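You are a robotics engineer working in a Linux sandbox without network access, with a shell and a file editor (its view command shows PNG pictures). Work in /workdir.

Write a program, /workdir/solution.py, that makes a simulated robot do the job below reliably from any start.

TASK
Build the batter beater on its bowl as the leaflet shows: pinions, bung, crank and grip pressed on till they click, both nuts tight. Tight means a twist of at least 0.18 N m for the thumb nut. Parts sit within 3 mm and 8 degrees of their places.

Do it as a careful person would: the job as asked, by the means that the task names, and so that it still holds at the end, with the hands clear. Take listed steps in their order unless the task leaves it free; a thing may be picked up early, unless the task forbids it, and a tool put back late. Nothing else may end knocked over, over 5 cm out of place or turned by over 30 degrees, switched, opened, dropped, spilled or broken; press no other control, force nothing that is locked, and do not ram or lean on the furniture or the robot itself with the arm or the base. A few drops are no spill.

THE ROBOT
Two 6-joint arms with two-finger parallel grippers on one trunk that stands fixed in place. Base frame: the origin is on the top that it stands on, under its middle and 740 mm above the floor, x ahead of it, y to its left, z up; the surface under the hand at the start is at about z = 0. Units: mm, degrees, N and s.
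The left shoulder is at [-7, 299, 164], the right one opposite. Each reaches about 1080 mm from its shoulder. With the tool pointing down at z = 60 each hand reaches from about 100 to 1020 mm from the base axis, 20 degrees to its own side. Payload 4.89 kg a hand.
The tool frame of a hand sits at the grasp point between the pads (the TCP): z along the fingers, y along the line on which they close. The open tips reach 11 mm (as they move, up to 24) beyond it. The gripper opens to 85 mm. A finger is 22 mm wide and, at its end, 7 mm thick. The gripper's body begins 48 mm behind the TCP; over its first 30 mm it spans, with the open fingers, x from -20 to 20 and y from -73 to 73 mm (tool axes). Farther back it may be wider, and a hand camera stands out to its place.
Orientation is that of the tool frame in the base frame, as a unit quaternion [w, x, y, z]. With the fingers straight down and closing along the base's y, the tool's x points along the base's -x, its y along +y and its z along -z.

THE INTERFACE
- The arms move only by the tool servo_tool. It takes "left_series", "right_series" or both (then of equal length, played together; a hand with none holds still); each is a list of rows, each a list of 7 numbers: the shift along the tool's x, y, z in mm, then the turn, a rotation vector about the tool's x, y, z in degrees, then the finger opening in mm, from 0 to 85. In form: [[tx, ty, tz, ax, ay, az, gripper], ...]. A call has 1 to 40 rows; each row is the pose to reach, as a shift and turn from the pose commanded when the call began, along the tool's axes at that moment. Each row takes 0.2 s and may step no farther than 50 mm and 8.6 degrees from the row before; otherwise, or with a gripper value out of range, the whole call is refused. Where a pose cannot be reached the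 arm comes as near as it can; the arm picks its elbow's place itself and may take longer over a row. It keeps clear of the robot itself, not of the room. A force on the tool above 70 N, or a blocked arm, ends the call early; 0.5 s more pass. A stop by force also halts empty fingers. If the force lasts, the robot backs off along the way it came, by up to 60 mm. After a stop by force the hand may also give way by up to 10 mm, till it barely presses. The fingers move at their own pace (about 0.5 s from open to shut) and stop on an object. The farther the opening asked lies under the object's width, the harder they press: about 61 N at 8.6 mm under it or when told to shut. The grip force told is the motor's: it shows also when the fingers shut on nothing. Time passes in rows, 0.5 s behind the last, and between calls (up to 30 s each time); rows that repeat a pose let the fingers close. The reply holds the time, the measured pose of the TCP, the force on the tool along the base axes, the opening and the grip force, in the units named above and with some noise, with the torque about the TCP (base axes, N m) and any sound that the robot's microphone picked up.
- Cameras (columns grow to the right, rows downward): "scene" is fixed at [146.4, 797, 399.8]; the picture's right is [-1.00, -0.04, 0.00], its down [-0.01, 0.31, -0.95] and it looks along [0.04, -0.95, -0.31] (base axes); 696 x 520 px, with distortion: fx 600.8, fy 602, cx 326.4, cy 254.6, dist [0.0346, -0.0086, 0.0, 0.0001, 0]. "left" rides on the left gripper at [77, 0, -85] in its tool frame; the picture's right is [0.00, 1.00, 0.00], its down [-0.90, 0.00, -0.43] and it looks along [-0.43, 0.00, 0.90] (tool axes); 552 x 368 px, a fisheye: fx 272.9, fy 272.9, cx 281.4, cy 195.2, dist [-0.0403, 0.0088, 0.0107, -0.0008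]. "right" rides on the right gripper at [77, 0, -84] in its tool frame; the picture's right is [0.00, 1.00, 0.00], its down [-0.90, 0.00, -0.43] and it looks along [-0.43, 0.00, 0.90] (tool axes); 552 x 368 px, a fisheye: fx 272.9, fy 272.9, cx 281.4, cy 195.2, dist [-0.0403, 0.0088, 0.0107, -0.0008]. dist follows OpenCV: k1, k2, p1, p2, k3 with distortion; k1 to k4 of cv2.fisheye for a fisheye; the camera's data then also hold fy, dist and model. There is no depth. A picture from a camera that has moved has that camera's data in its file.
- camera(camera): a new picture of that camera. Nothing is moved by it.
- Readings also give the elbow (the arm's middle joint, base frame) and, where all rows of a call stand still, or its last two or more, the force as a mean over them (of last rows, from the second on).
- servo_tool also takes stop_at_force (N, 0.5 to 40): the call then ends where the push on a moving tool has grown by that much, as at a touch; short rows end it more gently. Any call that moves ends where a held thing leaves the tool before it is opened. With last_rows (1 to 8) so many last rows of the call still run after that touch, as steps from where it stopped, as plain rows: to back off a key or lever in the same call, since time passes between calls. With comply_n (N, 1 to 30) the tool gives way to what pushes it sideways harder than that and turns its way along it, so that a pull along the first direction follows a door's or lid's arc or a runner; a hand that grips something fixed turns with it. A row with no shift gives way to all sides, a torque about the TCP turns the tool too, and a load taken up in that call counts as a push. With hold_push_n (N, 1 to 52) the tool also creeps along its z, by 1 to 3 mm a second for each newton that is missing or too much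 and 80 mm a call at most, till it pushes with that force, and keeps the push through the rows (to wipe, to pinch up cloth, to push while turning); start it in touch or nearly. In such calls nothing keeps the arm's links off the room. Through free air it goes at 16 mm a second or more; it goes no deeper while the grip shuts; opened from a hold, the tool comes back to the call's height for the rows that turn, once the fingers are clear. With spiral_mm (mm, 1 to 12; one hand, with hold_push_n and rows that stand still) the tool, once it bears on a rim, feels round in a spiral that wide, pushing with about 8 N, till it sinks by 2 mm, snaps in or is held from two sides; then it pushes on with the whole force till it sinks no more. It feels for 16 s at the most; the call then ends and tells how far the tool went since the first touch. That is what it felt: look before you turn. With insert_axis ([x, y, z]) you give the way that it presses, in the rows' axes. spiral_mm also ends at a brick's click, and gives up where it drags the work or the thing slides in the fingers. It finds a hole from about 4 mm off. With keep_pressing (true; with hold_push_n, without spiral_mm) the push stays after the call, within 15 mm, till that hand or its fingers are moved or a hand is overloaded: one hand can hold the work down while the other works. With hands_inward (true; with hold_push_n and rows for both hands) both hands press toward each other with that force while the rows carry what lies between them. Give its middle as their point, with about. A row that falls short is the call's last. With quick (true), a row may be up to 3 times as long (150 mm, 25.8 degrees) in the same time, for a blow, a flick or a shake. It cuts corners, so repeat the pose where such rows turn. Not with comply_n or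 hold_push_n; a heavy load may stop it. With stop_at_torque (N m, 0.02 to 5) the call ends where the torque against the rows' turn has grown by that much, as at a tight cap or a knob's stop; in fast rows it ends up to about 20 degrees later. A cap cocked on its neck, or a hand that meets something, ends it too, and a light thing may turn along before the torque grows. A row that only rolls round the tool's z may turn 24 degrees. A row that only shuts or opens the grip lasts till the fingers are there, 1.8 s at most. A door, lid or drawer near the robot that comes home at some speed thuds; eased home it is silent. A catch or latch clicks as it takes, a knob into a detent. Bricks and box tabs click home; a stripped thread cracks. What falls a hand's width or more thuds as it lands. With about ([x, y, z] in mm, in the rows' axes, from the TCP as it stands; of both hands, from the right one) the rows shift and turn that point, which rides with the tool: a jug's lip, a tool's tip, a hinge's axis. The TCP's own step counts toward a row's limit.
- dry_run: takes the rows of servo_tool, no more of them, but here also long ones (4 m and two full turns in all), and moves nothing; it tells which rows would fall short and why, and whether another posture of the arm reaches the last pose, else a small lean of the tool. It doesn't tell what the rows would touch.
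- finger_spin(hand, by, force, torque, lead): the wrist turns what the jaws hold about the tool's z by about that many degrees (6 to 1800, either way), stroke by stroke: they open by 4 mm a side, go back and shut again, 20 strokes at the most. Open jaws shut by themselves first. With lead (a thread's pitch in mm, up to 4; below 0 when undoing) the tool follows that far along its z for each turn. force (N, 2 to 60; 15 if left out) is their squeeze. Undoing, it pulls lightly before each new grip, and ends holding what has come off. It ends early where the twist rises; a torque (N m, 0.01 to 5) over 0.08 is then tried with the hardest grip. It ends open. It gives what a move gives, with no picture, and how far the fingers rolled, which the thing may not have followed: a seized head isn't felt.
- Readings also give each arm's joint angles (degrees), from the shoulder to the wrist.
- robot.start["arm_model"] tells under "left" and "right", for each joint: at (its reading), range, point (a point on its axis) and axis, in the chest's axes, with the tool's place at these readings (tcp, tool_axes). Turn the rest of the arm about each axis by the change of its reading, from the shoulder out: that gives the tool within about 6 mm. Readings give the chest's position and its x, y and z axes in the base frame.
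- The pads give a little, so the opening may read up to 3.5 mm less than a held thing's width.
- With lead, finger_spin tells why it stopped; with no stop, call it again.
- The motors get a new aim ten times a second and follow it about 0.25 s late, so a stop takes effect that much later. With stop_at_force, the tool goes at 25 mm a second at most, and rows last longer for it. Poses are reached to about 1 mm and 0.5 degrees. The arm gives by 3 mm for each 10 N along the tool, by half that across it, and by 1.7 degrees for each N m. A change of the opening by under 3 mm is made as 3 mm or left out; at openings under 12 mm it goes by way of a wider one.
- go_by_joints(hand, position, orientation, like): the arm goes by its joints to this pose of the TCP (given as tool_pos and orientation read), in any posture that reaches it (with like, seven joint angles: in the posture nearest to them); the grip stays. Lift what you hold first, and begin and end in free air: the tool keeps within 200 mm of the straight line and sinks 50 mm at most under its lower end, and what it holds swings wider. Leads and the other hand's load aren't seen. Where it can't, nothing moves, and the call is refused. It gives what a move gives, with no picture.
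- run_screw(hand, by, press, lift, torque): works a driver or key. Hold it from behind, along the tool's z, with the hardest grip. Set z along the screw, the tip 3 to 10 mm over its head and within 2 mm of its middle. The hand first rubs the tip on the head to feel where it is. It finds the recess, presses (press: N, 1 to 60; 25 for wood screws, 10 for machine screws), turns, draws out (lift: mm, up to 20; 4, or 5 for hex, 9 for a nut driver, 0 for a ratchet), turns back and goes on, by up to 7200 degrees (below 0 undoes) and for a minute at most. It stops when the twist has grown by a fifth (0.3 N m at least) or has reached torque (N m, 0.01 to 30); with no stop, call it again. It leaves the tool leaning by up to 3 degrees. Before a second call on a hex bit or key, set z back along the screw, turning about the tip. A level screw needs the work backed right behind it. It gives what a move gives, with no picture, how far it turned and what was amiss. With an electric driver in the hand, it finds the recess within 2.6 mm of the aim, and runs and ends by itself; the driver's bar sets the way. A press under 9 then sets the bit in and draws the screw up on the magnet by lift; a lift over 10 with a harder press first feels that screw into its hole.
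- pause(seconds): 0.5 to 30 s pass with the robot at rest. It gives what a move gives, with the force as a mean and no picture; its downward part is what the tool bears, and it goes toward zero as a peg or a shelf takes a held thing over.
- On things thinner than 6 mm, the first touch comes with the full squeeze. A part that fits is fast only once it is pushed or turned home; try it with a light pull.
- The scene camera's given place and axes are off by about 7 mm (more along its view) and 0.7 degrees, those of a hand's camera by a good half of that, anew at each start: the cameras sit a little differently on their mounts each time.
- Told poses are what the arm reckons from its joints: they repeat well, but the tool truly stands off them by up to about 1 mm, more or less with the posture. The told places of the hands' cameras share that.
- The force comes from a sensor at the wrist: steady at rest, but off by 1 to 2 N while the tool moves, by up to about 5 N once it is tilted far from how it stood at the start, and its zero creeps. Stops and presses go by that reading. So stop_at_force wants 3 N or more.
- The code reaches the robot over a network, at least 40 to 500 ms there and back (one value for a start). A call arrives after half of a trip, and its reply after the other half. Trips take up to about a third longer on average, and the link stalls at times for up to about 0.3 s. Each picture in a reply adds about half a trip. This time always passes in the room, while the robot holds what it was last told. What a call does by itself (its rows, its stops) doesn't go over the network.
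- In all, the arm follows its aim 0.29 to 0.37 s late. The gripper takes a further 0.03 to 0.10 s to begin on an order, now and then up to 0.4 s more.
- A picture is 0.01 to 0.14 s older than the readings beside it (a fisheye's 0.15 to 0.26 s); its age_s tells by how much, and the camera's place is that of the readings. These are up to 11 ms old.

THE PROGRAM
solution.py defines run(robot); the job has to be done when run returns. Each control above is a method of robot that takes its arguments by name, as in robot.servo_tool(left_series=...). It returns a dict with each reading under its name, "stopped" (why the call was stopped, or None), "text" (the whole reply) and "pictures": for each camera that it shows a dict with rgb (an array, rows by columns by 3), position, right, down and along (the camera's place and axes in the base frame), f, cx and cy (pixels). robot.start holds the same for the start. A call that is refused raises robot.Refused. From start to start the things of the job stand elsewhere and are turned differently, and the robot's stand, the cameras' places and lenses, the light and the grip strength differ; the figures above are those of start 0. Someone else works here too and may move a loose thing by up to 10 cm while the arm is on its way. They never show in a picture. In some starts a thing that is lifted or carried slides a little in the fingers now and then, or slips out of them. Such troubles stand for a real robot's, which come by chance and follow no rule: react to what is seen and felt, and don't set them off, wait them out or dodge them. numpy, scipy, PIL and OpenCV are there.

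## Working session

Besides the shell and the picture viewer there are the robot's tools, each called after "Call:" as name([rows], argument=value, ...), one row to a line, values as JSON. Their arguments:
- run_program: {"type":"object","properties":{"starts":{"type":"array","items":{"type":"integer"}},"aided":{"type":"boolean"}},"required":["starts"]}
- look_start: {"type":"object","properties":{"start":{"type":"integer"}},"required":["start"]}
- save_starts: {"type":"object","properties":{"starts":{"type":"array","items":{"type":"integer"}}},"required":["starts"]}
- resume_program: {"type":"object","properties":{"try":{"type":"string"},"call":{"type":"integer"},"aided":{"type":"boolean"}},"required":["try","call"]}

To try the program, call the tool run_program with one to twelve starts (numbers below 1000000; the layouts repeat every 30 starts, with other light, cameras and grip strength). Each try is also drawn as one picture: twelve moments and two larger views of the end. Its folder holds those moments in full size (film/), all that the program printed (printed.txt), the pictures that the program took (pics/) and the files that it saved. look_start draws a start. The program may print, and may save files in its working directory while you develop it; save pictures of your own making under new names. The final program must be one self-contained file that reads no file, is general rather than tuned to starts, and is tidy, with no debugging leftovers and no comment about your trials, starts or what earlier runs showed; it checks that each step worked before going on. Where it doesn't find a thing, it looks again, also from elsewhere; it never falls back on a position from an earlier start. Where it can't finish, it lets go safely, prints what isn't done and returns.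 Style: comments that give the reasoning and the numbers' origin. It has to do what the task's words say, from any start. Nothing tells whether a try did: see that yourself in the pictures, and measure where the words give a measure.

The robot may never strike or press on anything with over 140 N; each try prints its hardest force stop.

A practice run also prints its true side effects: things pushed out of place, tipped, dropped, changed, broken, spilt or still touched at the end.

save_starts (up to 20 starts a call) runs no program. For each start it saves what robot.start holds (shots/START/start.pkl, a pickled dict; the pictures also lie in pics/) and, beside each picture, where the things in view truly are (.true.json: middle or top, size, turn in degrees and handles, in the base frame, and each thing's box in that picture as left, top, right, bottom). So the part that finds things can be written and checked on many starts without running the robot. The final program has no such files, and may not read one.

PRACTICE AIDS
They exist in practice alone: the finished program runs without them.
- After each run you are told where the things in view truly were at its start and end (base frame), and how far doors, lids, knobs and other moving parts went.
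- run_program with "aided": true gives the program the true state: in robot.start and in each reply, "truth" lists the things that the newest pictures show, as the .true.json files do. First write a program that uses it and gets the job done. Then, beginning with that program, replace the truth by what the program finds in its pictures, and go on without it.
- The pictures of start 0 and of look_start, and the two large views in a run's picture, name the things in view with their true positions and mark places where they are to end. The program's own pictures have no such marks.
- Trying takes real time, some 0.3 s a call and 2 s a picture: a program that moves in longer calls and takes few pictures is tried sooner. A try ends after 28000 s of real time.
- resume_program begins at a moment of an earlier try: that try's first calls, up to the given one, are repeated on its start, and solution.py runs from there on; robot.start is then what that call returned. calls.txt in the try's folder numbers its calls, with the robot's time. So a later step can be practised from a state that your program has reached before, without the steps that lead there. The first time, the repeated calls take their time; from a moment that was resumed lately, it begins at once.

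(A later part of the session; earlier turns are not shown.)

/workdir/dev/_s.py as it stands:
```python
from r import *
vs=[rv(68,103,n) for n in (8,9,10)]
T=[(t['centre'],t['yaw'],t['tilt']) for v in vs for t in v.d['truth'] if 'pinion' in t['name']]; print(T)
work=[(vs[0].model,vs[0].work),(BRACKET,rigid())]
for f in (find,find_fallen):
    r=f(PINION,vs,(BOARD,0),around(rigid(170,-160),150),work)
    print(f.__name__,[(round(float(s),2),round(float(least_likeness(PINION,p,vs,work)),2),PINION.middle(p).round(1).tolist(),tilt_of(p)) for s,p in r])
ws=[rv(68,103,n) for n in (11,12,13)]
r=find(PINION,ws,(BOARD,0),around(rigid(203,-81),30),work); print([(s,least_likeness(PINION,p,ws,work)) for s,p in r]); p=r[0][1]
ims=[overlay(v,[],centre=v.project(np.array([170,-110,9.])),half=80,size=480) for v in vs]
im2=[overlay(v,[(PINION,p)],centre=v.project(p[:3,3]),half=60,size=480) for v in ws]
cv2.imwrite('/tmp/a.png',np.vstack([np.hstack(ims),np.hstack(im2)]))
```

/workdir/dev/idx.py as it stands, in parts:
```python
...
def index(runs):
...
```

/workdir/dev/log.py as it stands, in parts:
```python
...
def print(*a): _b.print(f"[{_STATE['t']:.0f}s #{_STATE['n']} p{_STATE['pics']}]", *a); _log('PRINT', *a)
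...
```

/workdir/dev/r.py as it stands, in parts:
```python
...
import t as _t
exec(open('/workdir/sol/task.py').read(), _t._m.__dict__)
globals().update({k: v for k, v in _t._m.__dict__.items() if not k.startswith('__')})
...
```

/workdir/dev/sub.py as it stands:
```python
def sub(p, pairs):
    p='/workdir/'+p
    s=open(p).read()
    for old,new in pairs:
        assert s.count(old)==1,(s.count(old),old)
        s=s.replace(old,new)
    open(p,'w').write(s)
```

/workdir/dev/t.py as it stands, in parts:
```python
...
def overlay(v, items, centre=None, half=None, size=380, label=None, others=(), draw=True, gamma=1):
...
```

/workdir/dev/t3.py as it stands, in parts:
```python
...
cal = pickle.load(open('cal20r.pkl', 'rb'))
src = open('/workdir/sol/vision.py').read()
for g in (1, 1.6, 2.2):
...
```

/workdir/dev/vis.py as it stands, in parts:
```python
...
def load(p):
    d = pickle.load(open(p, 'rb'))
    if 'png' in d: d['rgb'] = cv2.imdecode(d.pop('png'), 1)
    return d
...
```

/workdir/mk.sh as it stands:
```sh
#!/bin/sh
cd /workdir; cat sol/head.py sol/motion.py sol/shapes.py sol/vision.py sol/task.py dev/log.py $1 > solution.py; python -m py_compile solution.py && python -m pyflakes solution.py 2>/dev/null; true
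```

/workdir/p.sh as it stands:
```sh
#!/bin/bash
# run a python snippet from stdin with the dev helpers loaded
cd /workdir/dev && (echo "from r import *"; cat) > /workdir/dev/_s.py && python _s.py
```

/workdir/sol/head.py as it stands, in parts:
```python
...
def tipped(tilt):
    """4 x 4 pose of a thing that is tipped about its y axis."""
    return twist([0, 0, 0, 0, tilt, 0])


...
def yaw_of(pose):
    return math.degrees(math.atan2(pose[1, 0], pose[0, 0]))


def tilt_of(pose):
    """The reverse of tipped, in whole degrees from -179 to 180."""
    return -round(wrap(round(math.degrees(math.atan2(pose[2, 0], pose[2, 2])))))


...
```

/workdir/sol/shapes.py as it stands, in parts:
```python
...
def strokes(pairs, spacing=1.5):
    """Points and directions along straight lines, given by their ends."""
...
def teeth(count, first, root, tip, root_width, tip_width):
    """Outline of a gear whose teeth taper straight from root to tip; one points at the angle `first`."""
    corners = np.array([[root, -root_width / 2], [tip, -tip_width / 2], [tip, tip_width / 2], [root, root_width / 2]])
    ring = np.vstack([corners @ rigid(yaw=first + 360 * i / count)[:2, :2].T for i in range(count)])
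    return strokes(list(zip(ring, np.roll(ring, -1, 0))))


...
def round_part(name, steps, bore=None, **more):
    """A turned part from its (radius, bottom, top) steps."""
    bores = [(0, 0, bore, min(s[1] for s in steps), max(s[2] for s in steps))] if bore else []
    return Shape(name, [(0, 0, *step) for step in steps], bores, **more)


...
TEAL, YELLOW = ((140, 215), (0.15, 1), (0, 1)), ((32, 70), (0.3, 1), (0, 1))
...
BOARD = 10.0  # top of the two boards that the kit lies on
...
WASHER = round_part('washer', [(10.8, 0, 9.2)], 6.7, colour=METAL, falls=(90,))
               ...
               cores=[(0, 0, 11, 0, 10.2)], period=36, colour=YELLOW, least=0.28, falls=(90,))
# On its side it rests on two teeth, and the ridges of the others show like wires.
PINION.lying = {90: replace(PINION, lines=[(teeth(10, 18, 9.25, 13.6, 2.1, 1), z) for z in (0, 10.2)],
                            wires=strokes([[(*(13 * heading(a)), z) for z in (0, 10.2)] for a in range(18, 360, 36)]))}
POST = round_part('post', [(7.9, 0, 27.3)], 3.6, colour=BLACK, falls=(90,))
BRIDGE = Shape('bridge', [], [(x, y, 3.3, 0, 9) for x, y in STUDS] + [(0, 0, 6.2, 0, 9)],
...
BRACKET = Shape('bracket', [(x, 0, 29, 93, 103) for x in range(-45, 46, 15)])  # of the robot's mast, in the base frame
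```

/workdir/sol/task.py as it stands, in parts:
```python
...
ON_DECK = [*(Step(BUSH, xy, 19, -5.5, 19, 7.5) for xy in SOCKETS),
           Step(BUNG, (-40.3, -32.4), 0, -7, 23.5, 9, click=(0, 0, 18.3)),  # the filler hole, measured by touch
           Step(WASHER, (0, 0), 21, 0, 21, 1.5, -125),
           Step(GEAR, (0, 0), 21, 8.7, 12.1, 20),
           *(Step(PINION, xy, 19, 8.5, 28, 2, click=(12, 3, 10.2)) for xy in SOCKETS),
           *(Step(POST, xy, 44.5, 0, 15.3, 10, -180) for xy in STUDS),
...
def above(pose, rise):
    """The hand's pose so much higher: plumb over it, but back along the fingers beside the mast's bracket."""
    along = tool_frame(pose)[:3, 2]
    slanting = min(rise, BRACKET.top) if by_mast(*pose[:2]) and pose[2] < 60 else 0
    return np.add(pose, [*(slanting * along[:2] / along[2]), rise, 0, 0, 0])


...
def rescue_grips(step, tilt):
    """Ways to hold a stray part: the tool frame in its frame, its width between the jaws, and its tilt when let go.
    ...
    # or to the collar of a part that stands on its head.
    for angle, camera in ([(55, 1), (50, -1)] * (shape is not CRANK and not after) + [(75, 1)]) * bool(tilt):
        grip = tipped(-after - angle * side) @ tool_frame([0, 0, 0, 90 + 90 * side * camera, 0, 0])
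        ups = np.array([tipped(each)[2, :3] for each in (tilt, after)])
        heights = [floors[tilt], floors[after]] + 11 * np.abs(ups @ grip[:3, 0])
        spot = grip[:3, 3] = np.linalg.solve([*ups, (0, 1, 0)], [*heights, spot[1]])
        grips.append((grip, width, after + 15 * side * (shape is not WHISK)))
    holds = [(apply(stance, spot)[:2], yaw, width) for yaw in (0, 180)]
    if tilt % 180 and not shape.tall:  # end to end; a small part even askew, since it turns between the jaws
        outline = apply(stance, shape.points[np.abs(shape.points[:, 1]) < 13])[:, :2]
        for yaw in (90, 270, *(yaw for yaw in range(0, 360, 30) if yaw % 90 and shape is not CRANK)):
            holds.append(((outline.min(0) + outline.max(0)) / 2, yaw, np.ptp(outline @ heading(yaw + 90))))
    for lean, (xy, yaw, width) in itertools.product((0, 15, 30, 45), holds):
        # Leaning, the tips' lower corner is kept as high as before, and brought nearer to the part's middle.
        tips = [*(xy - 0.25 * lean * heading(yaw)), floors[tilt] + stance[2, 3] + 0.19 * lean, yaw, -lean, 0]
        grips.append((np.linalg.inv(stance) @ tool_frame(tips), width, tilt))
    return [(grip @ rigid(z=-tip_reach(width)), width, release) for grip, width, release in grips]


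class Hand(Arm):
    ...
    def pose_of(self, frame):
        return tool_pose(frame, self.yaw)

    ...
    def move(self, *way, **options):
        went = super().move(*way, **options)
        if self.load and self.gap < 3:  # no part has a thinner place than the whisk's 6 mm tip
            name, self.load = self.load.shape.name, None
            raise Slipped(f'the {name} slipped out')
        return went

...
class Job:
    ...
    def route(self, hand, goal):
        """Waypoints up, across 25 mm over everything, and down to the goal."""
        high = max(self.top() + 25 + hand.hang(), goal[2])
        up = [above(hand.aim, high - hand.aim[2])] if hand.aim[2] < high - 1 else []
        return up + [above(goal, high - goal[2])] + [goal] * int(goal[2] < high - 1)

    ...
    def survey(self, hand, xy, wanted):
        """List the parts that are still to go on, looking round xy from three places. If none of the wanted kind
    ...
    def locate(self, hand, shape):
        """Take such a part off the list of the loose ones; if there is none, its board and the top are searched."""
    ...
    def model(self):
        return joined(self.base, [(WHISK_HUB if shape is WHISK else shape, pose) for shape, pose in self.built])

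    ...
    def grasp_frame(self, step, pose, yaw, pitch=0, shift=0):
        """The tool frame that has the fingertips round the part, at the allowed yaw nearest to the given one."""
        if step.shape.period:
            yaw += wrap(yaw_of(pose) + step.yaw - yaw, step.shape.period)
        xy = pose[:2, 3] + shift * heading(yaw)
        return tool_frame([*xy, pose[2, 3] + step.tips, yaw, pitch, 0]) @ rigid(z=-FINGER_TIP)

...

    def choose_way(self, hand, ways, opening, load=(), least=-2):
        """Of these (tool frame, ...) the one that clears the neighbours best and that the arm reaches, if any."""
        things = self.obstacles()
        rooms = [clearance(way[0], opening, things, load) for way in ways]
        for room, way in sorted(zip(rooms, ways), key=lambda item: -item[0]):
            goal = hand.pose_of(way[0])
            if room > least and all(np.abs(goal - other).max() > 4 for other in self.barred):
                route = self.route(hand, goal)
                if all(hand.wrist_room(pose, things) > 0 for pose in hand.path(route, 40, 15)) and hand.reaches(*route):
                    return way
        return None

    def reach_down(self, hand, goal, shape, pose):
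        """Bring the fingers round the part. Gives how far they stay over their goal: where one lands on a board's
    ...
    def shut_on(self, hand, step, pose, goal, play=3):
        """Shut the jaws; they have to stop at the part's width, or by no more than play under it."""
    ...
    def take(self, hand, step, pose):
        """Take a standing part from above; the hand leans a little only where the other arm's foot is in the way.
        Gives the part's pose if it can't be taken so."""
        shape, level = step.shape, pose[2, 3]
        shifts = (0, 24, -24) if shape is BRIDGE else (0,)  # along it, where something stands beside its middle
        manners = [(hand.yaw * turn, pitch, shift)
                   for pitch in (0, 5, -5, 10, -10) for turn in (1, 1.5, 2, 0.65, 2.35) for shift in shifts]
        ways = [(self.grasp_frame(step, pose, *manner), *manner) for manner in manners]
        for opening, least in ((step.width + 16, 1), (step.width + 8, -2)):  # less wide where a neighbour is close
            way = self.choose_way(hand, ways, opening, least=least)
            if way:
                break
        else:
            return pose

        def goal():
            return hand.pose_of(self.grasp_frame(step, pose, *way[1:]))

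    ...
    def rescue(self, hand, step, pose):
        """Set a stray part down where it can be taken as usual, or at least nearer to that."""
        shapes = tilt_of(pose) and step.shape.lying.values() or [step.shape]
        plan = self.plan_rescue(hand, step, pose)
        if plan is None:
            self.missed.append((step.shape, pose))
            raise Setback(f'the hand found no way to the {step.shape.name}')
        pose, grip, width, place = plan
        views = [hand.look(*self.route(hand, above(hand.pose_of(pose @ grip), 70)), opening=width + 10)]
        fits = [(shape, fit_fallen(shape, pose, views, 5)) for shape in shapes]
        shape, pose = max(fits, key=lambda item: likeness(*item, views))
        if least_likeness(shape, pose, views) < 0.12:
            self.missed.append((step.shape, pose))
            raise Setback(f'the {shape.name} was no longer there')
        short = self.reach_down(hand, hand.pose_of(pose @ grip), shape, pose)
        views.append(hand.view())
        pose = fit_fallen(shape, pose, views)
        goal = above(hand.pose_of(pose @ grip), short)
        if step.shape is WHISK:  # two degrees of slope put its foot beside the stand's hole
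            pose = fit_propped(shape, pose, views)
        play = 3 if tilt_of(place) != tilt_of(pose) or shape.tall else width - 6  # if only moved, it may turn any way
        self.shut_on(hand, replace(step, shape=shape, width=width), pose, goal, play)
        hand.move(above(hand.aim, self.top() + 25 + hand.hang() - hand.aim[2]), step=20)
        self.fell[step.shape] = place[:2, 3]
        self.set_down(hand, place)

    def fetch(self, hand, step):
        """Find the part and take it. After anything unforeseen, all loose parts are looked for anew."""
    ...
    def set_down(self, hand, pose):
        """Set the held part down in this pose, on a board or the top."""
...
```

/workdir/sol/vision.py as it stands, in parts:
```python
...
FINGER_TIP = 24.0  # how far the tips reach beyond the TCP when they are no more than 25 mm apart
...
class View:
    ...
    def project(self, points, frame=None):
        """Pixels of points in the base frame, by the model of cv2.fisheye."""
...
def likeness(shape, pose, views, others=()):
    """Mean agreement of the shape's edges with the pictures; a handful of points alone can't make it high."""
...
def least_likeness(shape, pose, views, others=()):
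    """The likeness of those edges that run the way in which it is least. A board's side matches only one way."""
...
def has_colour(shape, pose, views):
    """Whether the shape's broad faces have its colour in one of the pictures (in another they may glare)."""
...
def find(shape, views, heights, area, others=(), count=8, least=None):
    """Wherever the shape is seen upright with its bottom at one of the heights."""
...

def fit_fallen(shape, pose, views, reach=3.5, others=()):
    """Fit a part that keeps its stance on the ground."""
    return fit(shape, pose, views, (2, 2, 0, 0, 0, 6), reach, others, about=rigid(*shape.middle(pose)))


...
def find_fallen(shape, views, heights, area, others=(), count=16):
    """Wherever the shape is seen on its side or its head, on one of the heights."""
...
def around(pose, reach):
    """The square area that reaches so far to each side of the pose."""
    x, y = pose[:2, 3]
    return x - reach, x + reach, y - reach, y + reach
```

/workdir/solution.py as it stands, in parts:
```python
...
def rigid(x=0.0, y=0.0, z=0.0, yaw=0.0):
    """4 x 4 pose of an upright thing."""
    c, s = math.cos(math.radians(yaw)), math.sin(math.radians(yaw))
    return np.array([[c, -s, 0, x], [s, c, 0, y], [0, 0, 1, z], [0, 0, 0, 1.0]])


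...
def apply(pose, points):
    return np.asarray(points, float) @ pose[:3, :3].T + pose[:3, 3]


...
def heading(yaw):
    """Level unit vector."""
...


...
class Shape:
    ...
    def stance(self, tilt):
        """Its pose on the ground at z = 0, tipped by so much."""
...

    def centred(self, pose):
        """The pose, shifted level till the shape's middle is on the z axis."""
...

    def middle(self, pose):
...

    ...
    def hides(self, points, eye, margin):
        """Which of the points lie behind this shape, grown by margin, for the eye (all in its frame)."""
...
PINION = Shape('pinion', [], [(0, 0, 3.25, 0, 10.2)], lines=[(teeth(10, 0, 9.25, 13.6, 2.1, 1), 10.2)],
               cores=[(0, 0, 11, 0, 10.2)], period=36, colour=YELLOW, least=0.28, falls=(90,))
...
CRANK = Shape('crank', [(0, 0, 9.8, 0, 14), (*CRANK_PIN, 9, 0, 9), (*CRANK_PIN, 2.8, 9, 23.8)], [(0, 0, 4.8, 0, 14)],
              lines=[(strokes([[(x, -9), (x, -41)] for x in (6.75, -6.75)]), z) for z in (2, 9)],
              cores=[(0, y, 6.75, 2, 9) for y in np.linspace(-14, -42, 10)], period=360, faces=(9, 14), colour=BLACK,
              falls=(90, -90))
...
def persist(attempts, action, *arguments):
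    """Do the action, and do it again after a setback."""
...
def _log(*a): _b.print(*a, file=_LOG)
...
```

View /tmp/a.png

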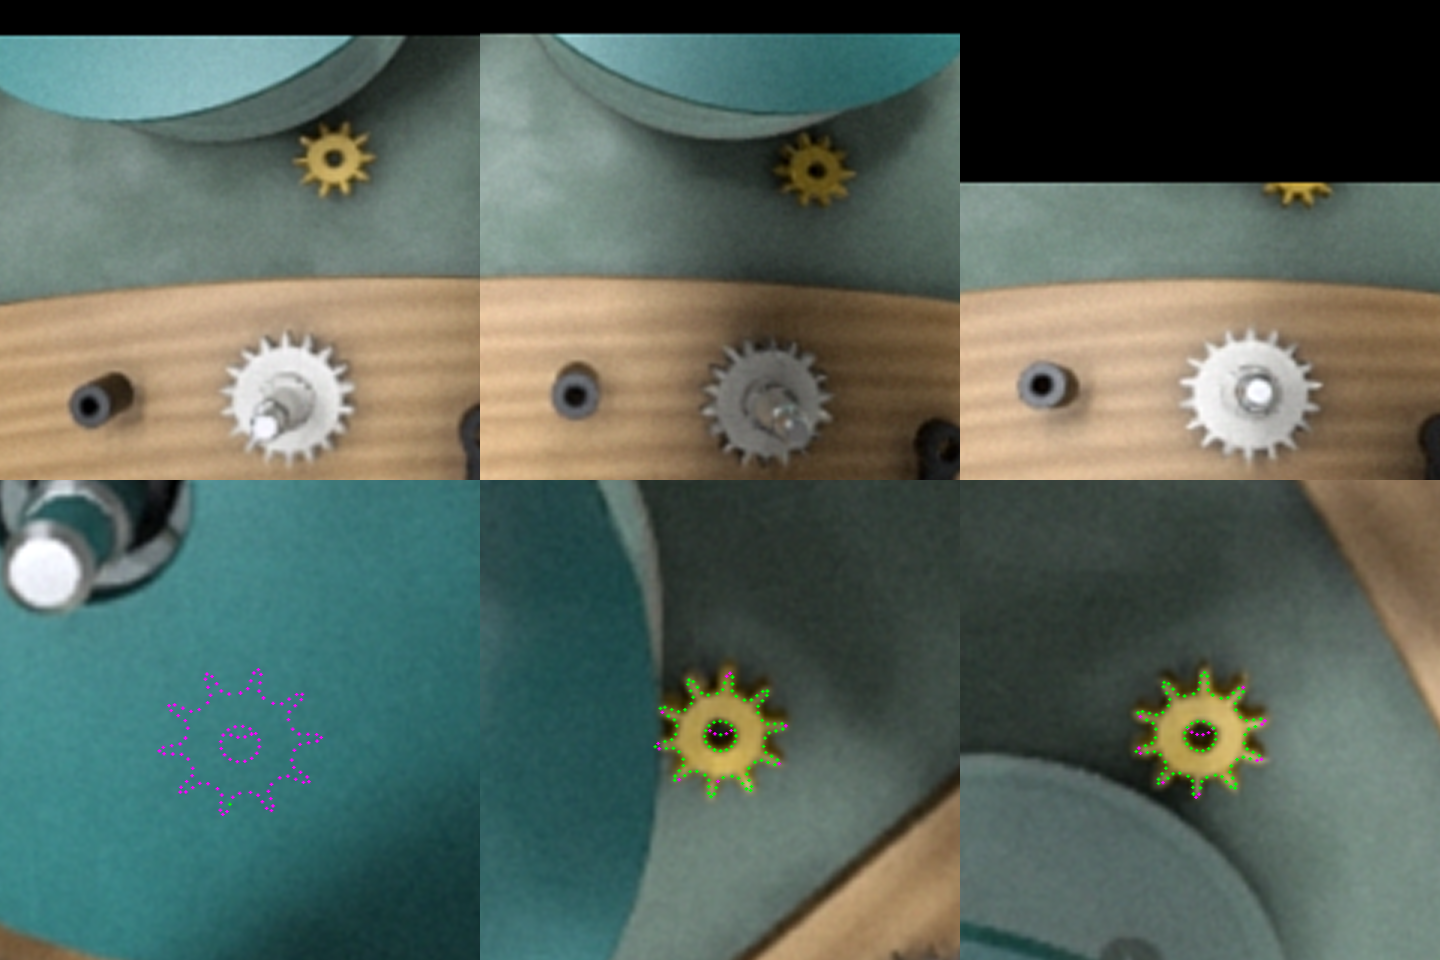

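```bash
cd /workdir/dev && python - <<'E'
from sub import sub
sub('sol/task.py',[
('''    if tilt % 180 and not shape.tall:  # end to end; a small part even askew, since it turns between the jaws
        outline = apply(stance, shape.points[np.abs(shape.points[:, 1]) < 13])[:, :2]
        for yaw in (90, 270, *(yaw for yaw in range(0, 360, 30) if yaw % 90 and shape is not CRANK)):
''','''    if tilt % 180 and not shape.tall:  # the crank by its hub; a small part even askew, since it turns between the jaws
        outline = apply(stance, shape.points[np.abs(shape.points[:, 1]) < 14])[:, :2]
        for yaw in (90, 270) if shape is CRANK else sorted(range(0, 360, 30), key=lambda yaw: yaw % 90):
'''),
('''    for lean, (xy, yaw, width) in itertools.product((0, 15, 30, 45), holds):
        # Leaning, the tips' lower corner is kept as high as before, and brought nearer to the part's middle.
        tips = [*(xy - 0.25 * lean * heading(yaw)), floors[tilt] + stance[2, 3] + 0.19 * lean, yaw, -lean, 0]
''','''    # Leaning, the tips' lower corner is kept as high as before, and shifted toward the part's middle; or away from it,
    # which just gets a part that touches the bowl's wall.
    leans = (0, 0), (15, 4), (-15, -4), (15, -4.5), (-15, 4.5), (30, 7.5), (-30, -7.5), (-45, -11)
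    for (pitch, shift), (xy, yaw, width) in itertools.product(leans, holds):
        tips = [*(xy + shift * heading(yaw)), floors[tilt] + stance[2, 3] + 0.19 * abs(pitch), yaw, pitch, 0]
'''),
('''    def choose_way(self''','''    def in_sight(self, tool):
        """Whether the camera sees the place between the fingertips past the work."""
        tips, eye = apply(np.linalg.inv(self.work) @ tool, [(0, 0, FINGER_TIP), (77, 0, -85)])
        return not self.model().hides(tips[None], eye, 8)[0]

    def choose_way(self'''),
('''        ways = [(self.grasp_frame(step, pose, *manner), *manner) for manner in manners]
''','''        ways = [(self.grasp_frame(step, pose, *manner), *manner) for manner in manners]
        ways = [way for way in ways if self.in_sight(way[0])]
'''),
('''        fits = [(shape, fit_fallen(shape, pose, views, 5)) for shape in shapes]
        shape, pose = max(fits, key=lambda item: likeness(*item, views))
        if least_likeness(shape, pose, views) < 0.12:
''','''        work = [(self.model(), self.work)]
        fits = [(shape, fit_fallen(shape, pose, views, 5, work)) for shape in shapes]
        shape, pose = max(fits, key=lambda item: likeness(*item, views))
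        if self.in_sight(pose @ grip) and least_likeness(shape, pose, views, work) < 0.12:
'''),
('''        pose = fit_fallen(shape, pose, views)
''','''        pose = fit_fallen(shape, pose, views, 3.5, work)
'''),
])
sub('sol/vision.py',[("def fit_fallen(shape, pose, views, reach=3.5, others=()):","def fit_fallen(shape, pose, views, reach, others):")])
E
cd ..; awk 'length>120' sol/*.py; grep -n "fit_fallen(" sol/*.py | cut -c1-150; grep -n "p010" runs/068_start103/log.txt; tail -22 runs/068_start103/calls.txt | head -8
python dev/resume2.py 66 103 1 <<'E'
step = next(s for s in ON_DECK if s.shape is PINION)
job.to_do = ON_DECK[ON_DECK.index(step):] + ON_DECK[1:ON_DECK.index(step)]
job.fell[PINION] = np.array([170, -160])
job.survey(left, (170, -160), PINION)
pose = max((p for k, p in job.loose if k is PINION), key=lambda p: p[0, 3])
job.loose = [i for i in job.loose if i[1] is not pose]
job.rescue(left, step, job.take(left, step, pose))
pose = job.locate(left, PINION)
grip, width, _ = rescue_grips(step, 90)[0]
way = job.choose_way(left, [(pose @ rigid(yaw=y) @ grip, pose @ rigid(yaw=y)) for y in range(18, 360, 36)], width + 10)
goal = left.pose_of(way[0])
left.move(*job.route(left, above(goal, 70)), opening=width + 12)
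job.reach_down(left, goal, PINION, pose)
job.shut_on(left, step, way[1], goal)
left.move(above(left.aim, 160))
sites = [rigid(*xyz, y) @ PINION.centred(PINION.stance(90)) for xyz in ((300, -60, 0), (340, 60, 0)) for y in range(10, 360, 30)]
way = job.choose_way(left, [(s @ grip, s) for s in sites], width + 8, least=2)
job.set_down(left, way[1])
job.fell[PINION], job.loose = way[1][:2, 3] + (-20, 30), []
job.fetch(left, step)
_log('FETCHED', left.load and left.load.shape.name, left.gap)
E
python -m py_compile solution.py
```

```text
sol/task.py:545:        fits = [(shape, fit_fallen(shape, pose, views, 5, work)) for shape in shapes]
sol/task.py:552:        pose = fit_fallen(shape, pose, views, 3.5, work)
sol/vision.py:293:def fit_fallen(shape, pose, views, reach, others):
sol/vision.py:311:        poses = [fit_fallen(model, pose, views, 3.5, others) for z, view in itertools.product(heights, views)
66:  pic p010 #48
288 530.5 s servo_tool
289 530.6 s camera
290 532.3 s servo_tool
291 532.4 s camera
292 533.9 s servo_tool
293 534.0 s camera
294 544.9 s dry_run
295 547.6 s servo_tool
```

Call:
resume_program(try="068_start103", call=293, aided=true)

```text
start 103: the program ran to its end; ended at 567 s after 13 calls; force stops 0; side effects: none; picture: runs/069_start103/film.png
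truly, at the start (base frame, mm): whisking bowl middle [146.0, -6.0, 44.0], turned -94.0 degrees; wire whisk head middle [192.0, 245.0, 64.0], turned -90.0 degrees; wire whisk head middle [192.0, 155.0, 64.0], turned -90.0 degrees; gear deck middle [52.0, 200.0, 39.0], turned -90.0 degrees; beater bush middle [5.0, -164.0, 17.0], turned -90.0 degrees; bridge post middle [121.0, -164.0, 24.0], turned -90.0 degrees; beater bush middle [5.0, -230.0, 17.0], turned -90.0 degrees; gear washer middle [121.0, -296.0, 15.0], turned -90.0 degrees; drive gear middle [188.0, -168.0, 38.0], turned -90.0 degrees; gear bridge middle [262.0, 200.0, 15.0], turned 0.0 degrees; small pinion middle [63.0, -164.0, 15.0], turned -90.0 degrees; thumb nut middle [5.0, -296.0, 17.0], turned -90.0 degrees; small pinion middle [63.0, -230.0, 15.0], turned -90.0 degrees; thumb nut middle [63.0, -296.0, 17.0], turned -90.0 degrees; beater crank middle [258.0, -204.0, 22.0], turned -90.0 degrees; crank grip middle [185.0, -238.0, 27.0], turned -90.0 degrees
truly, at the end (base frame, mm): whisking bowl middle [167.0, -5.0, 44.0], turned -95.0 degrees; wire whisk head middle [170.0, 29.0, 59.0], turned -95.0 degrees; wire whisk head middle [164.0, -39.0, 59.0], turned -94.0 degrees; gear deck middle [167.0, -5.0, 109.0], turned -95.0 degrees; beater bush middle [117.0, 70.0, 9.0], turned 163.0 degrees; bridge post middle [121.0, -164.0, 24.0], turned -90.0 degrees; beater bush middle [170.0, 29.0, 95.0], turned -38.0 degrees; bridge post middle [121.0, -230.0, 24.0], turned -90.0 degrees; gear washer middle [121.0, -296.0, 15.0], turned -90.0 degrees; drive gear middle [188.0, -168.0, 38.0], turned -90.0 degrees; gear bridge middle [262.0, 200.0, 15.0], turned 0.0 degrees; small pinion middle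 [150.0, -130.0, 24.0], turned 130.0 degrees; thumb nut middle [5.0, -296.0, 17.0], turned -90.0 degrees; small pinion middle [0.0, -209.0, 15.0], turned -92.0 degrees; thumb nut middle [63.0, -296.0, 17.0], turned -90.0 degrees; beater crank middle [258.0, -204.0, 22.0], turned -90.0 degrees
Traceback (most recent call last):
  File "solution.py", line 1759, in run
    try: _resumed(_Spy(robot))
         ~~~~~~~~^^^^^^^^^^^^^
  File "solution.py", line 1741, in _resumed
    job.rescue(left, step, job.take(left, step, pose))
                           ~~~~~~~~^^^^^^^^^^^^^^^^^^
  File "solution.py", line 1688, in g
    r = f(self, *a, **k)
  File "solution.py", line 1237, in take
    raise Setback(f'the {shape.name} was not between the fingers')
<run_path>.Setback: the pinion was not between the fingers
```

```bash
cd /workdir && grep -v "no way\|pic p\|  dry\|^  l \|lined\|survey" runs/069_start103/log.txt | cut -c1-200 | sed -n 1,75p; grep "survey" runs/069_start103/log.txt | tr '|' '\n' | grep pinion; grep -A14 -m1 "\-\- rescue" <(grep -v "no way\|pic p\|  dry" runs/069_start103/log.txt) | cut -c1-170
```

```text
-- find_work
-- search_work
* work True [166.55, -4.52, 93.14, 0.03, -0.03, -5.27] like 0.74 [([167.0, -5.0, 109.0], -95.0, 0)]
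-- take
* grasp [-89.1  -0. ] at [  63. -230.   36.]
Traceback (most recent call last):
  File "solution.py", line 1759, in run
    try: _resumed(_Spy(robot))
         ~~~~~~~~^^^^^^^^^^^^^
  File "solution.py", line 1741, in _resumed
    job.rescue(left, step, job.take(left, step, pose))
                           ~~~~~~~~^^^^^^^^^^^^^^^^^^
  File "solution.py", line 1688, in g
    r = f(self, *a, **k)
  File "solution.py", line 1237, in take
    raise Setback(f'the {shape.name} was not between the fingers')
<run_path>.Setback: the pinion was not between the fingers

 pinion [62.8, -229.9, 10.0] 1 t0 grep: warning: stray \ before -
```

```bash
cd /workdir && ./p.sh <<'E'
vs=[rv(69,103,n) for n in (1,2,3)]
work=[(vs[0].model,vs[0].work),(BRACKET,rigid())]
M=PINION.lying[90]
for f in (find,find_fallen):
    r=f(PINION,vs,(BOARD,0),around(rigid(170,-160),150),work)
    print(f.__name__,[(round(float(s),2),round(float(least_likeness(M,p,vs,work)),2),PINION.middle(p).round(1).tolist(),tilt_of(p)) for s,p in r])
ims=[]
D=round_part('pinion',[(12.5,0,10.2)],3.25,colour=YELLOW)
for m in (M,D):
    best=max(((likeness(m,p,vs,work),p) for p in (fit_fallen(m,rigid(150,-130,10,yaw)@PINION.centred(PINION.stance(90)),vs,3.5,work) for yaw in range(0,180,10))),key=lambda i:i[0])
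    p=best[1]; print(best[0],least_likeness(m,p,vs,work),has_colour(m,p,vs),PINION.middle(p),yaw_of(p@tipped(-90)))
    ims.append(np.hstack([overlay(v,it,centre=v.project(np.array([150,-130,24.])),half=25,size=250) for v in vs for it in ([],[(m,p)])]))
cv2.imwrite('/tmp/a.png',np.vstack(ims))
E
```

```text
find [(0.42, -0.16, [62.8, -229.9, 15.1], 0)]
find_fallen [(0.44, 0.34, [148.1, -128.0, 23.6], 90)]
0.41501904 0.2630297852734277 True [ 150.07 -130.39   23.6 ] 39.75948485568413
0.5272731 0.2664423758654471 True [ 149.18 -129.34   23.6 ] 39.36388256639016
```

View /tmp/a.png

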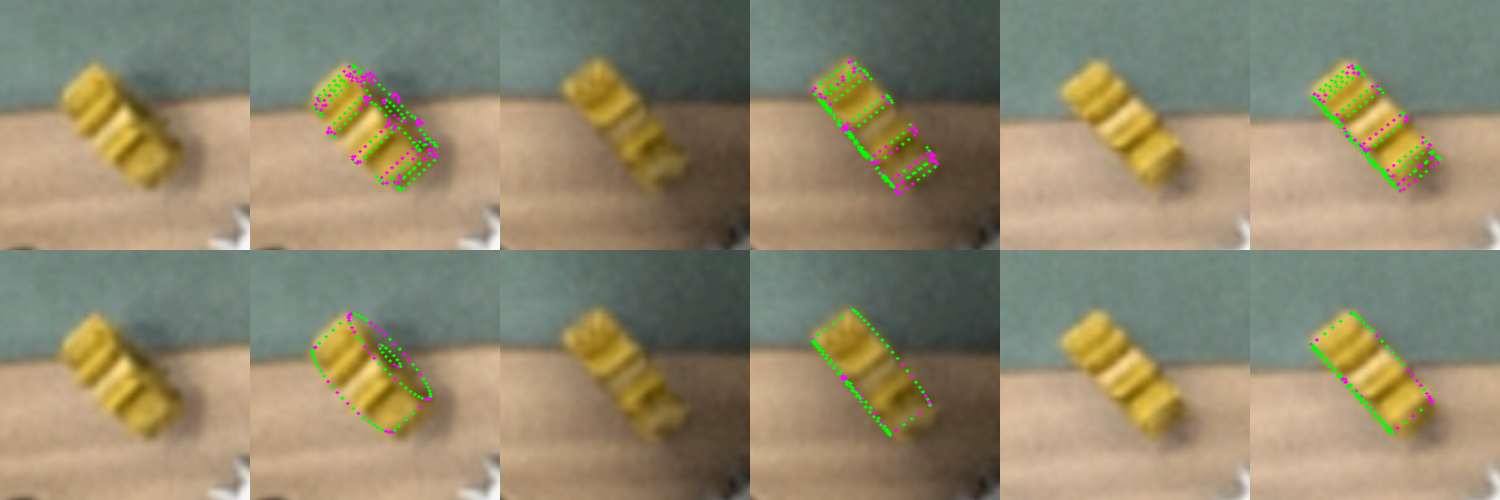

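```bash
cd /workdir/dev && python - <<'E'
from sub import sub
sub('sol/shapes.py',[
('''# On its side it rests on two teeth, and the ridges of the others show like wires.
PINION.lying = {90: replace(PINION, lines=[(teeth(10, 18, 9.25, 13.6, 2.1, 1), z) for z in (0, 10.2)],
                            wires=strokes([[(*(13 * heading(a)), z) for z in (0, 10.2)] for a in range(18, 360, 36)]))}
''','''PINION.lying = {90: replace(PINION, drums=[(0, 0, 13.2, 0, 10.2)], lines=[])}  # edge on, it has a drum's outline
''')])
E
cd ..; python dev/resume2.py 66 103 1 <<'E'
step = next(s for s in ON_DECK if s.shape is PINION)
job.to_do = ON_DECK[ON_DECK.index(step):] + ON_DECK[1:ON_DECK.index(step)]
job.fell[PINION] = np.array([170, -160])
job.missed = [(PINION, rigid(63, -230, 10)), (PINION, rigid(0, -209, 10))] * 2
persist(4, job.fetch, left, step)
_log('FETCHED', left.load and left.load.shape.name, left.gap)
job.set_down(left, rigid(63, -164, 10, yaw_of(left.origin)))
for shape, angle, tilt in ((POST, -95, 0), (WASHER, -60, 0)):
    step = next(s for s in ON_DECK if s.shape is shape)
    job.to_do = ON_DECK[ON_DECK.index(step):] + ON_DECK[1:ON_DECK.index(step)]
    job.loose, job.missed, job.barred = [], [], []
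    pose = job.locate(left, shape)
    others = [i for i in job.loose if i[0] is shape]
    grip, width, _ = rescue_grips(step, 0)[8]
    way = job.choose_way(left, [(pose @ rigid(yaw=y) @ grip, pose @ rigid(yaw=y)) for y in range(-90, 270, 30)], width + 10)
    goal = left.pose_of(way[0])
    left.move(*job.route(left, above(goal, 70)), opening=width + 12)
    job.reach_down(left, goal, shape, pose)
    job.shut_on(left, step, way[1], goal)
    left.move(above(left.aim, 160))
    xy = job.work[:2, 3] + (71.5 + shape.radius) * heading(angle)
    job.set_down(left, rigid(*xy, 0, angle))
    job.fell[shape], job.loose, job.missed = xy + (0, -20), [], others * 2
    try:
        persist(4, job.fetch, left, step)
        _log('FETCHED', left.load and left.load.shape.name, left.gap)
        job.set_down(left, rigid(*pose[:3, 3], yaw_of(left.origin)))
    except Trouble as t:
        print('TROUBLE', t)
E
python -m py_compile solution.py
```

```text
(no output)
```

Call:
resume_program(try="068_start103", call=293, aided=true)

```text
start 103: the program ran to its end; ended at 1049 s after 241 calls; force stops 0; side effects: none; picture: runs/070_start103/film.png
truly, at the start (base frame, mm): whisking bowl middle [146.0, -6.0, 44.0], turned -94.0 degrees; wire whisk head middle [192.0, 245.0, 64.0], turned -90.0 degrees; wire whisk head middle [192.0, 155.0, 64.0], turned -90.0 degrees; gear deck middle [52.0, 200.0, 39.0], turned -90.0 degrees; beater bush middle [5.0, -164.0, 17.0], turned -90.0 degrees; bridge post middle [121.0, -164.0, 24.0], turned -90.0 degrees; beater bush middle [5.0, -230.0, 17.0], turned -90.0 degrees; gear washer middle [121.0, -296.0, 15.0], turned -90.0 degrees; drive gear middle [188.0, -168.0, 38.0], turned -90.0 degrees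; gear bridge middle [262.0, 200.0, 15.0], turned 0.0 degrees; small pinion middle [63.0, -164.0, 15.0], turned -90.0 degrees; thumb nut middle [5.0, -296.0, 17.0], turned -90.0 degrees; small pinion middle [63.0, -230.0, 15.0], turned -90.0 degrees; thumb nut middle [63.0, -296.0, 17.0], turned -90.0 degrees; beater crank middle [258.0, -204.0, 22.0], turned -90.0 degrees; crank grip middle [185.0, -238.0, 27.0], turned -90.0 degrees
truly, at the end (base frame, mm): whisking bowl middle [164.0, -2.0, 44.0], turned -96.0 degrees; wire whisk head middle [168.0, 32.0, 59.0], turned -95.0 degrees; wire whisk head middle [161.0, -36.0, 59.0], turned -95.0 degrees; gear deck middle [164.0, -1.0, 109.0], turned -96.0 degrees; beater bush middle [117.0, 70.0, 9.0], turned 163.0 degrees; bridge post middle [121.0, -164.0, 24.0], turned -90.0 degrees; beater bush middle [168.0, 32.0, 95.0], turned -39.0 degrees; bridge post middle [121.0, -229.0, 24.0], turned -137.0 degrees; gear washer middle [311.0, 250.0, 8.0], turned -60.0 degrees; drive gear middle [161.0, -182.0, 38.0], turned -89.0 degrees; gear bridge middle [262.0, 200.0, 15.0], turned 0.0 degrees; small pinion middle [150.0, -130.0, 24.0], turned 130.0 degrees; thumb nut middle [5.0, -296.0, 17.0], turned -90.0 degrees; small pinion middle [63.0, -164.0, 15.0], turned -90.0 degrees; thumb nut middle [63.0, -296.0, 17.0], turned -90.0 degrees; beater crank middle [258.0, -204.0, 22.0], turned -90.0 degrees
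[695s #47 p22] Trying again: no pinion was found.
y(robot))
         ~~~~~~~~^^^^^^^^^^^^^
  File "solution.py", line 1759, in _resumed
    job.set_down(left, rigid(*pose[:3, 3], yaw_of(left.origin)))
    ~~~~~~~~~~~~^^^^^^^^^^^^^^^^^^^^^^^^^^^^^^^^^^^^^^^^^^^^^^^^
  File "solution.py", line 1686, in g
    r = f(self, *a, **k)
  File "solution.py", line 1428, in set_down
    hand.move(*self.route(hand, self.tool_for(hand, place, bottom + 25)))
    ~~~~~~~~~^^^^^^^^^^^^^^^^^^^^^^^^^^^^^^^^^^^^^^^^^^^^^^^^^^^^^^^^^^^^
  File "solution.py", line 919, in move
    raise Slipped(f'the {name} slipped out')
<run_path>.Slipped: the washer slipped out
```

```bash
cd /workdir && grep -v "no way\|pic p\|  dry\|^  l \|lined\|survey" runs/070_start103/log.txt | cut -c1-170 | grep -v "grasp \[-58.5\|grasp \[-135\. \|grasp \[-211.5" | sed -n 1,75p
```

```text
-- find_work
-- search_work
* work True [166.66, -4.79, 93.2, -0.01, 0.03, -5.26] like 0.76 [([167.0, -5.0, 109.0], -95.0, 0)]
-- inspect pinion p4 [149.0, -130.0, 24.0] t90
* inspected p7 None [([150.0, -130.0, 24.0], 130.0, 90), ([63.0, -230.0, 15.0], -90.0, 0)]
PRINT Trying again: no pinion was found.
-- inspect pinion p25 [63.0, -230.0, 15.0] t0
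* inspected p28 [63.0, -230.0, 15.0] t0 [([150.0, -130.0, 24.0], 130.0, 90), ([63.0, -230.0, 15.0], -90.0, 0)]
-- take
* grasp [-89.6  -0. ] at [  63. -230.   36.]
FETCHED pinion 28.4
-- set_down
* grasp [-90. -15.] at [ 121. -240.   38.]
-- set_down
-- inspect post p36 [161.0, -95.0, 8.0] t90
* inspected p39 [161.0, -95.0, 8.0] t90 [([121.0, -164.0, 24.0], -90.0, 0), ([161.0, -95.0, 8.0], 178.0, 90)]
-- rescue
* grasp [-91.6 -15. ] at [161. -99.  28.]
* grasp [-120.  -15.] at [398. 157.  28.]
* grasp [-120.   35.] at [405. 169.  27.]
* grasp [-120.  -40.] at [392. 146.  31.]
-- set_down
-- inspect post p41 [400.0, 160.0, 8.0] t90
* inspected p43 [400.0, 159.0, 8.0] t90 [([121.0, -164.0, 24.0], -90.0, 0), ([400.0, 159.0, 8.0], 150.0, 90)]
-- rescue
* grasp [-119.5  -40. ] at [394. 149.  27.]
* grasp [-120.   35.] at [408. 173.  31.]
-- set_down
-- inspect post p45 [400.0, 160.0, 15.0] t15
* inspected p47 [402.0, 164.0, 14.0] t0 [([121.0, -164.0, 24.0], -90.0, 0), ([402.0, 164.0, 14.0], -137.0, 0)]
-- take
* grasp [-90.  -0.] at [402. 164.  34.]
FETCHED post 16.0
-- set_down
* grasp [ 30. -15.] at [ 130. -290.   38.]
-- set_down
-- inspect washer p55 [206.0, -72.0, 5.0] t0
* inspected p58 [206.0, -72.0, 5.0] t0 [([206.0, -72.0, 5.0], -179.0, 0)]
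-- take
-- rescue
* grasp [-60. -15.] at [211. -81.  28.]
* grasp [-120.  -15.] at [395. 151.  28.]
-- set_down
-- inspect washer p60 [400.0, 160.0, 5.0] t0
* inspected p62 [399.0, 160.0, 5.0] t0 [([399.0, 160.0, 5.0], 121.0, 0)]
-- take
* grasp [-90.  -0.] at [399. 160.  26.]
FETCHED washer 21.2
-- set_down
Traceback (most recent call last):
  File "solution.py", line 1765, in run
    try: _resumed(_Spy(robot))
         ~~~~~~~~^^^^^^^^^^^^^
  File "solution.py", line 1759, in _resumed
    job.set_down(left, rigid(*pose[:3, 3], yaw_of(left.origin)))
    ~~~~~~~~~~~~^^^^^^^^^^^^^^^^^^^^^^^^^^^^^^^^^^^^^^^^^^^^^^^^
  File "solution.py", line 1686, in g
    r = f(self, *a, **k)
  File "solution.py", line 1428, in set_down
    hand.move(*self.route(hand, self.tool_for(hand, place, bottom + 25)))
    ~~~~~~~~~^^^^^^^^^^^^^^^^^^^^^^^^^^^^^^^^^^^^^^^^^^^^^^^^^^^^^^^^^^^^
  File "solution.py", line 919, in move
    raise Slipped(f'the {name} slipped out')
<run_path>.Slipped: the washer slipped out
```

```bash
cd /workdir && ./p.sh <<'E'
def ridged(first): return replace(PINION, lines=[(teeth(10, first, 9.25, 13.6, 2.1, 1), z) for z in (0, 10.2)], wires=strokes([[(*(13 * heading(a)), z) for z in (0, 10.2)] for a in range(first, 360, 36)]))
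models={'drum':PINION.lying[90],'ridged':ridged(18),'teeth':replace(ridged(18),wires=PINION.wires),'teeth9':replace(ridged(18),wires=PINION.wires,cores=[(0,0,9.2,0,10.2)]),'ridged9':replace(ridged(18),cores=[(0,0,9.2,0,10.2)])}
for run,ns,xy,reach in ((70,(1,2,3),(170,-160),150),(70,(4,5,6),(149,-130),30),(70,(25,26,27),(63,-230),30),(68,(11,12,13),(203,-81),30)):
    vs=[rv(run,103,n) for n in ns]
    work=[(vs[0].model,vs[0].work),(BRACKET,rigid())]
    print(ns,'upright',[(round(float(s),2),PINION.middle(p).round(1).tolist()) for s,p in find(PINION,vs,(BOARD,0),around(rigid(*xy),reach),work)])
    for k,m in models.items():
        PINION.lying={90:m}
        r=find_fallen(PINION,vs,(BOARD,0),around(rigid(*xy),reach),work)
        p=fit_fallen(m,rigid(149.5,-129.7,10,40)@PINION.centred(PINION.stance(90)),vs,3.5,work)
        print('  ',k,[(round(float(s),2),round(float(least_likeness(m,p,vs,work)),2),PINION.middle(p).round(1).tolist(),round(yaw_of(p@tipped(-90)))) for s,p in r],'| at truth',round(float(likeness(m,p,vs,work)),2),round(least_likeness(m,p,vs,work),2),has_colour(m,p,vs))
E
```

```text
(1, 2, 3) upright [(0.44, [62.5, -229.9, 15.1])]
   drum [(0.53, 0.26, [149.3, -129.8, 23.6], -140)] | at truth 0.53 0.24 True
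   ridged [(0.46, 0.31, [150.5, -131.2, 23.6], 39)] | at truth 0.44 0.26 True
   teeth [] | at truth 0.52 -0.19 True
   teeth9 [] | at truth 0.48 -0.18 True
   ridged9 [(0.43, 0.29, [150.5, -131.0, 23.6], 39)] | at truth 0.41 0.24 True
(4, 5, 6) upright []
   drum [] | at truth 0.37 0.07 True
   ridged [(0.34, 0.2, [149.8, -129.4, 23.6], 44)] | at truth 0.37 0.27 True
   teeth [] | at truth 0.43 0.2 True
   teeth9 [(0.4, 0.15, [149.7, -130.0, 23.6], 39)] | at truth 0.39 0.12 True
   ridged9 [(0.36, 0.24, [150.3, -130.8, 23.6], 39)] | at truth 0.35 0.25 True
(25, 26, 27) upright [(0.6, [62.6, -230.0, 15.1])]
   drum [] | at truth 0.18 0.13 True
   ridged [] | at truth 0.23 0.13 True
   teeth [] | at truth 0.3 0.1 True
   teeth9 [] | at truth 0.29 0.13 True
   ridged9 [] | at truth 0.22 0.13 True
(11, 12, 13) upright [(0.7, [203.7, -81.8, 5.1])]
   drum [] | at truth 0.03 -0.01 True
   ridged [] | at truth 0.0 -0.03 True
   teeth [] | at truth 0.03 -0.0 True
   teeth9 [] | at truth -0.01 -0.03 True
   ridged9 [] | at truth -0.01 -0.02 True
```

```bash
cd /workdir/dev && python - <<'E'
from sub import sub
sub('sol/shapes.py',[
('''PINION.lying = {90: replace(PINION, drums=[(0, 0, 13.2, 0, 10.2)], lines=[])}  # edge on, it has a drum's outline
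''','''# On its side it rests on two teeth, and the ridges of the others show like wires.
PINION.lying = {90: replace(PINION, lines=[(teeth(10, 18, 9.25, 13.6, 2.1, 1), z) for z in (0, 10.2)],
                            wires=strokes([[(*(13 * heading(a)), z) for z in (0, 10.2)] for a in range(18, 360, 36)]),
                            cores=[(0, 0, 9.2, 0, 10.2)])}
''')])
E
cd ..; python dev/resume2.py 66 103 1 <<'E'
step = next(s for s in ON_DECK if s.shape is PINION)
job.to_do = ON_DECK[ON_DECK.index(step):] + ON_DECK[1:ON_DECK.index(step)]
job.fell[PINION] = np.array([170, -160])
job.missed = [(PINION, rigid(63, -230, 10)), (PINION, rigid(0, -209, 10))] * 2
persist(1, job.fetch, left, step)
_log('FETCHED', left.load and left.load.shape.name, left.gap)
job.set_down(left, left.origin)
E
python -m py_compile solution.py
```

```text
(no output)
```

Call:
resume_program(try="068_start103", call=293, aided=true)

```text
start 103: the program ran to its end; ended at 582 s after 24 calls; force stops 0; side effects: none; picture: runs/071_start103/film.png
truly, at the start (base frame, mm): whisking bowl middle [146.0, -6.0, 44.0], turned -94.0 degrees; wire whisk head middle [192.0, 245.0, 64.0], turned -90.0 degrees; wire whisk head middle [192.0, 155.0, 64.0], turned -90.0 degrees; gear deck middle [52.0, 200.0, 39.0], turned -90.0 degrees; beater bush middle [5.0, -164.0, 17.0], turned -90.0 degrees; bridge post middle [121.0, -164.0, 24.0], turned -90.0 degrees; beater bush middle [5.0, -230.0, 17.0], turned -90.0 degrees; gear washer middle [121.0, -296.0, 15.0], turned -90.0 degrees; drive gear middle [188.0, -168.0, 38.0], turned -90.0 degrees; gear bridge middle [262.0, 200.0, 15.0], turned 0.0 degrees; small pinion middle [63.0, -164.0, 15.0], turned -90.0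 degrees; thumb nut middle [5.0, -296.0, 17.0], turned -90.0 degrees; small pinion middle [63.0, -230.0, 15.0], turned -90.0 degrees; thumb nut middle [63.0, -296.0, 17.0], turned -90.0 degrees; beater crank middle [258.0, -204.0, 22.0], turned -90.0 degrees; crank grip middle [185.0, -238.0, 27.0], turned -90.0 degrees
truly, at the end (base frame, mm): whisking bowl middle [167.0, -5.0, 44.0], turned -95.0 degrees; wire whisk head middle [170.0, 29.0, 59.0], turned -95.0 degrees; wire whisk head middle [164.0, -39.0, 59.0], turned -94.0 degrees; gear deck middle [167.0, -5.0, 109.0], turned -95.0 degrees; beater bush middle [117.0, 70.0, 9.0], turned 163.0 degrees; bridge post middle [121.0, -164.0, 24.0], turned -90.0 degrees; beater bush middle [170.0, 29.0, 95.0], turned -38.0 degrees; gear washer middle [121.0, -296.0, 15.0], turned -90.0 degrees; drive gear middle [161.0, -182.0, 38.0], turned -88.0 degrees; gear bridge middle [262.0, 200.0, 15.0], turned 0.0 degrees; small pinion middle [150.0, -130.0, 24.0], turned 130.0 degrees; thumb nut middle [5.0, -296.0, 17.0], turned -90.0 degrees; small pinion middle [63.0, -230.0, 15.0], turned -90.0 degrees; thumb nut middle [63.0, -296.0, 17.0], turned -90.0 degrees; beater crank middle [258.0, -204.0, 22.0], turned -90.0 degrees; crank grip middle [185.0, -238.0, 27.0], turned -90.0 degrees
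Traceback (most recent call last):
  File "solution.py", line 1746, in run
    try: _resumed(_Spy(robot))
         ~~~~~~~~^^^^^^^^^^^^^
  File "solution.py", line 1740, in _resumed
    persist(1, job.fetch, left, step)
    ~~~~~~~^^^^^^^^^^^^^^^^^^^^^^^^^^
  File "solution.py", line 799, in persist
    raise Trouble(setback) from None
<run_path>.Trouble: the fingers met something on their way down
```

```bash
cd /workdir && grep -v "no way\|pic p\|  dry\|^  l \|lined\|survey" runs/071_start103/log.txt | cut -c1-170 | grep -v "grasp \[-58.5\|grasp \[-135\. \|grasp \[-211.5" | sed -n 1,45p
```

```text
-- find_work
-- search_work
* work True [166.67, -4.82, 93.12, -0.0, 0.06, -5.18] like 0.77 [([167.0, -5.0, 109.0], -95.0, 0)]
-- inspect pinion p4 [151.0, -131.0, 24.0] t90
* inspected p7 [150.0, -131.0, 24.0] t90 [([150.0, -130.0, 24.0], 130.0, 90), ([63.0, -230.0, 15.0], -90.0, 0)]
-- rescue
* grasp [-140.1  -40. ] at [ 135. -144.   37.]
* grasp [-120.   35.] at [404. 167.  29.]
Traceback (most recent call last):
  File "solution.py", line 1746, in run
    try: _resumed(_Spy(robot))
         ~~~~~~~~^^^^^^^^^^^^^
  File "solution.py", line 1740, in _resumed
    persist(1, job.fetch, left, step)
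    ~~~~~~~^^^^^^^^^^^^^^^^^^^^^^^^^^
  File "solution.py", line 799, in persist
    raise Trouble(setback) from None
<run_path>.Trouble: the fingers met something on their way down
```

```bash
cd /workdir && grep "^  l " runs/071_start103/log.txt | tail -4 | cut -c1-200; grep survey runs/071_start103/log.txt | tr '|' '\n' | grep "gear\|post"; ./p.sh <<'E'
for n in range(1,8):
    v=rv(71,103,n); print(n,[(t['centre']) for t in v.d['truth'] if 'drive' in t['name']])
E
```

```text
  l 571s #16 [150.9, -131.5, 108.6, -211.4, 0.0, -0.1] err [-0.1, -0.1, 0.0, 0.1, 0.0, -0.1] F [0.2, 0.0, 0.4] Mz 0.01 gap 85.2 0.0 {'opening': 85}  
  l 577s #21 [134.2, -143.4, 106.9, -140.3, -39.9, -0.0] err [-0.4, 0.2, 0.0, -0.2, 0.1, -0.0] F [1.6, 0.2, -1.0] Mz 0.09 gap 35.5 0.0 {'opening': np.float64(35.87)}  
  l 581s #23 [134.1, -142.8, 42.9, -140.3, -39.9, 0.1] err [0.2, -0.0, 6.0, 0.2, 0.1, 0.1] F [1.7, 0.5, -0.8] Mz 0.06 gap 35.5 0.0 {'stop_at_force': 5} {'stopped in row 1': 'force'} STOP
  l 582s #24 [134.3, -142.6, 88.2, -140.3, -39.8, -0.1] err [0.3, 0.2, 0.3, 0.1, 0.1, -0.1] F [1.5, 1.1, -1.4] Mz 0.02 gap 35.5 0.0   
* survey post [120.5, -230.1, 10.0] 0 t0 
 post [120.4, -164.1, 10.0] 0 t0 
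 drive gear [187.5, -167.5, 10.0] 0 t0 
1 [[188.0, -168.0, 38.0]]
2 [[188.0, -168.0, 38.0]]
3 [[188.0, -168.0, 38.0]]
4 [[161.0, -182.0, 38.0]]
5 [[161.0, -182.0, 38.0]]
6 [[161.0, -182.0, 38.0]]
7 [[161.0, -182.0, 38.0]]
```

```bash
cd /workdir && sed -i 's/persist(1, job.fetch/persist(5, job.fetch/' solution.py && grep -c "persist(5, job.fetch" solution.py
```

```text
1
```

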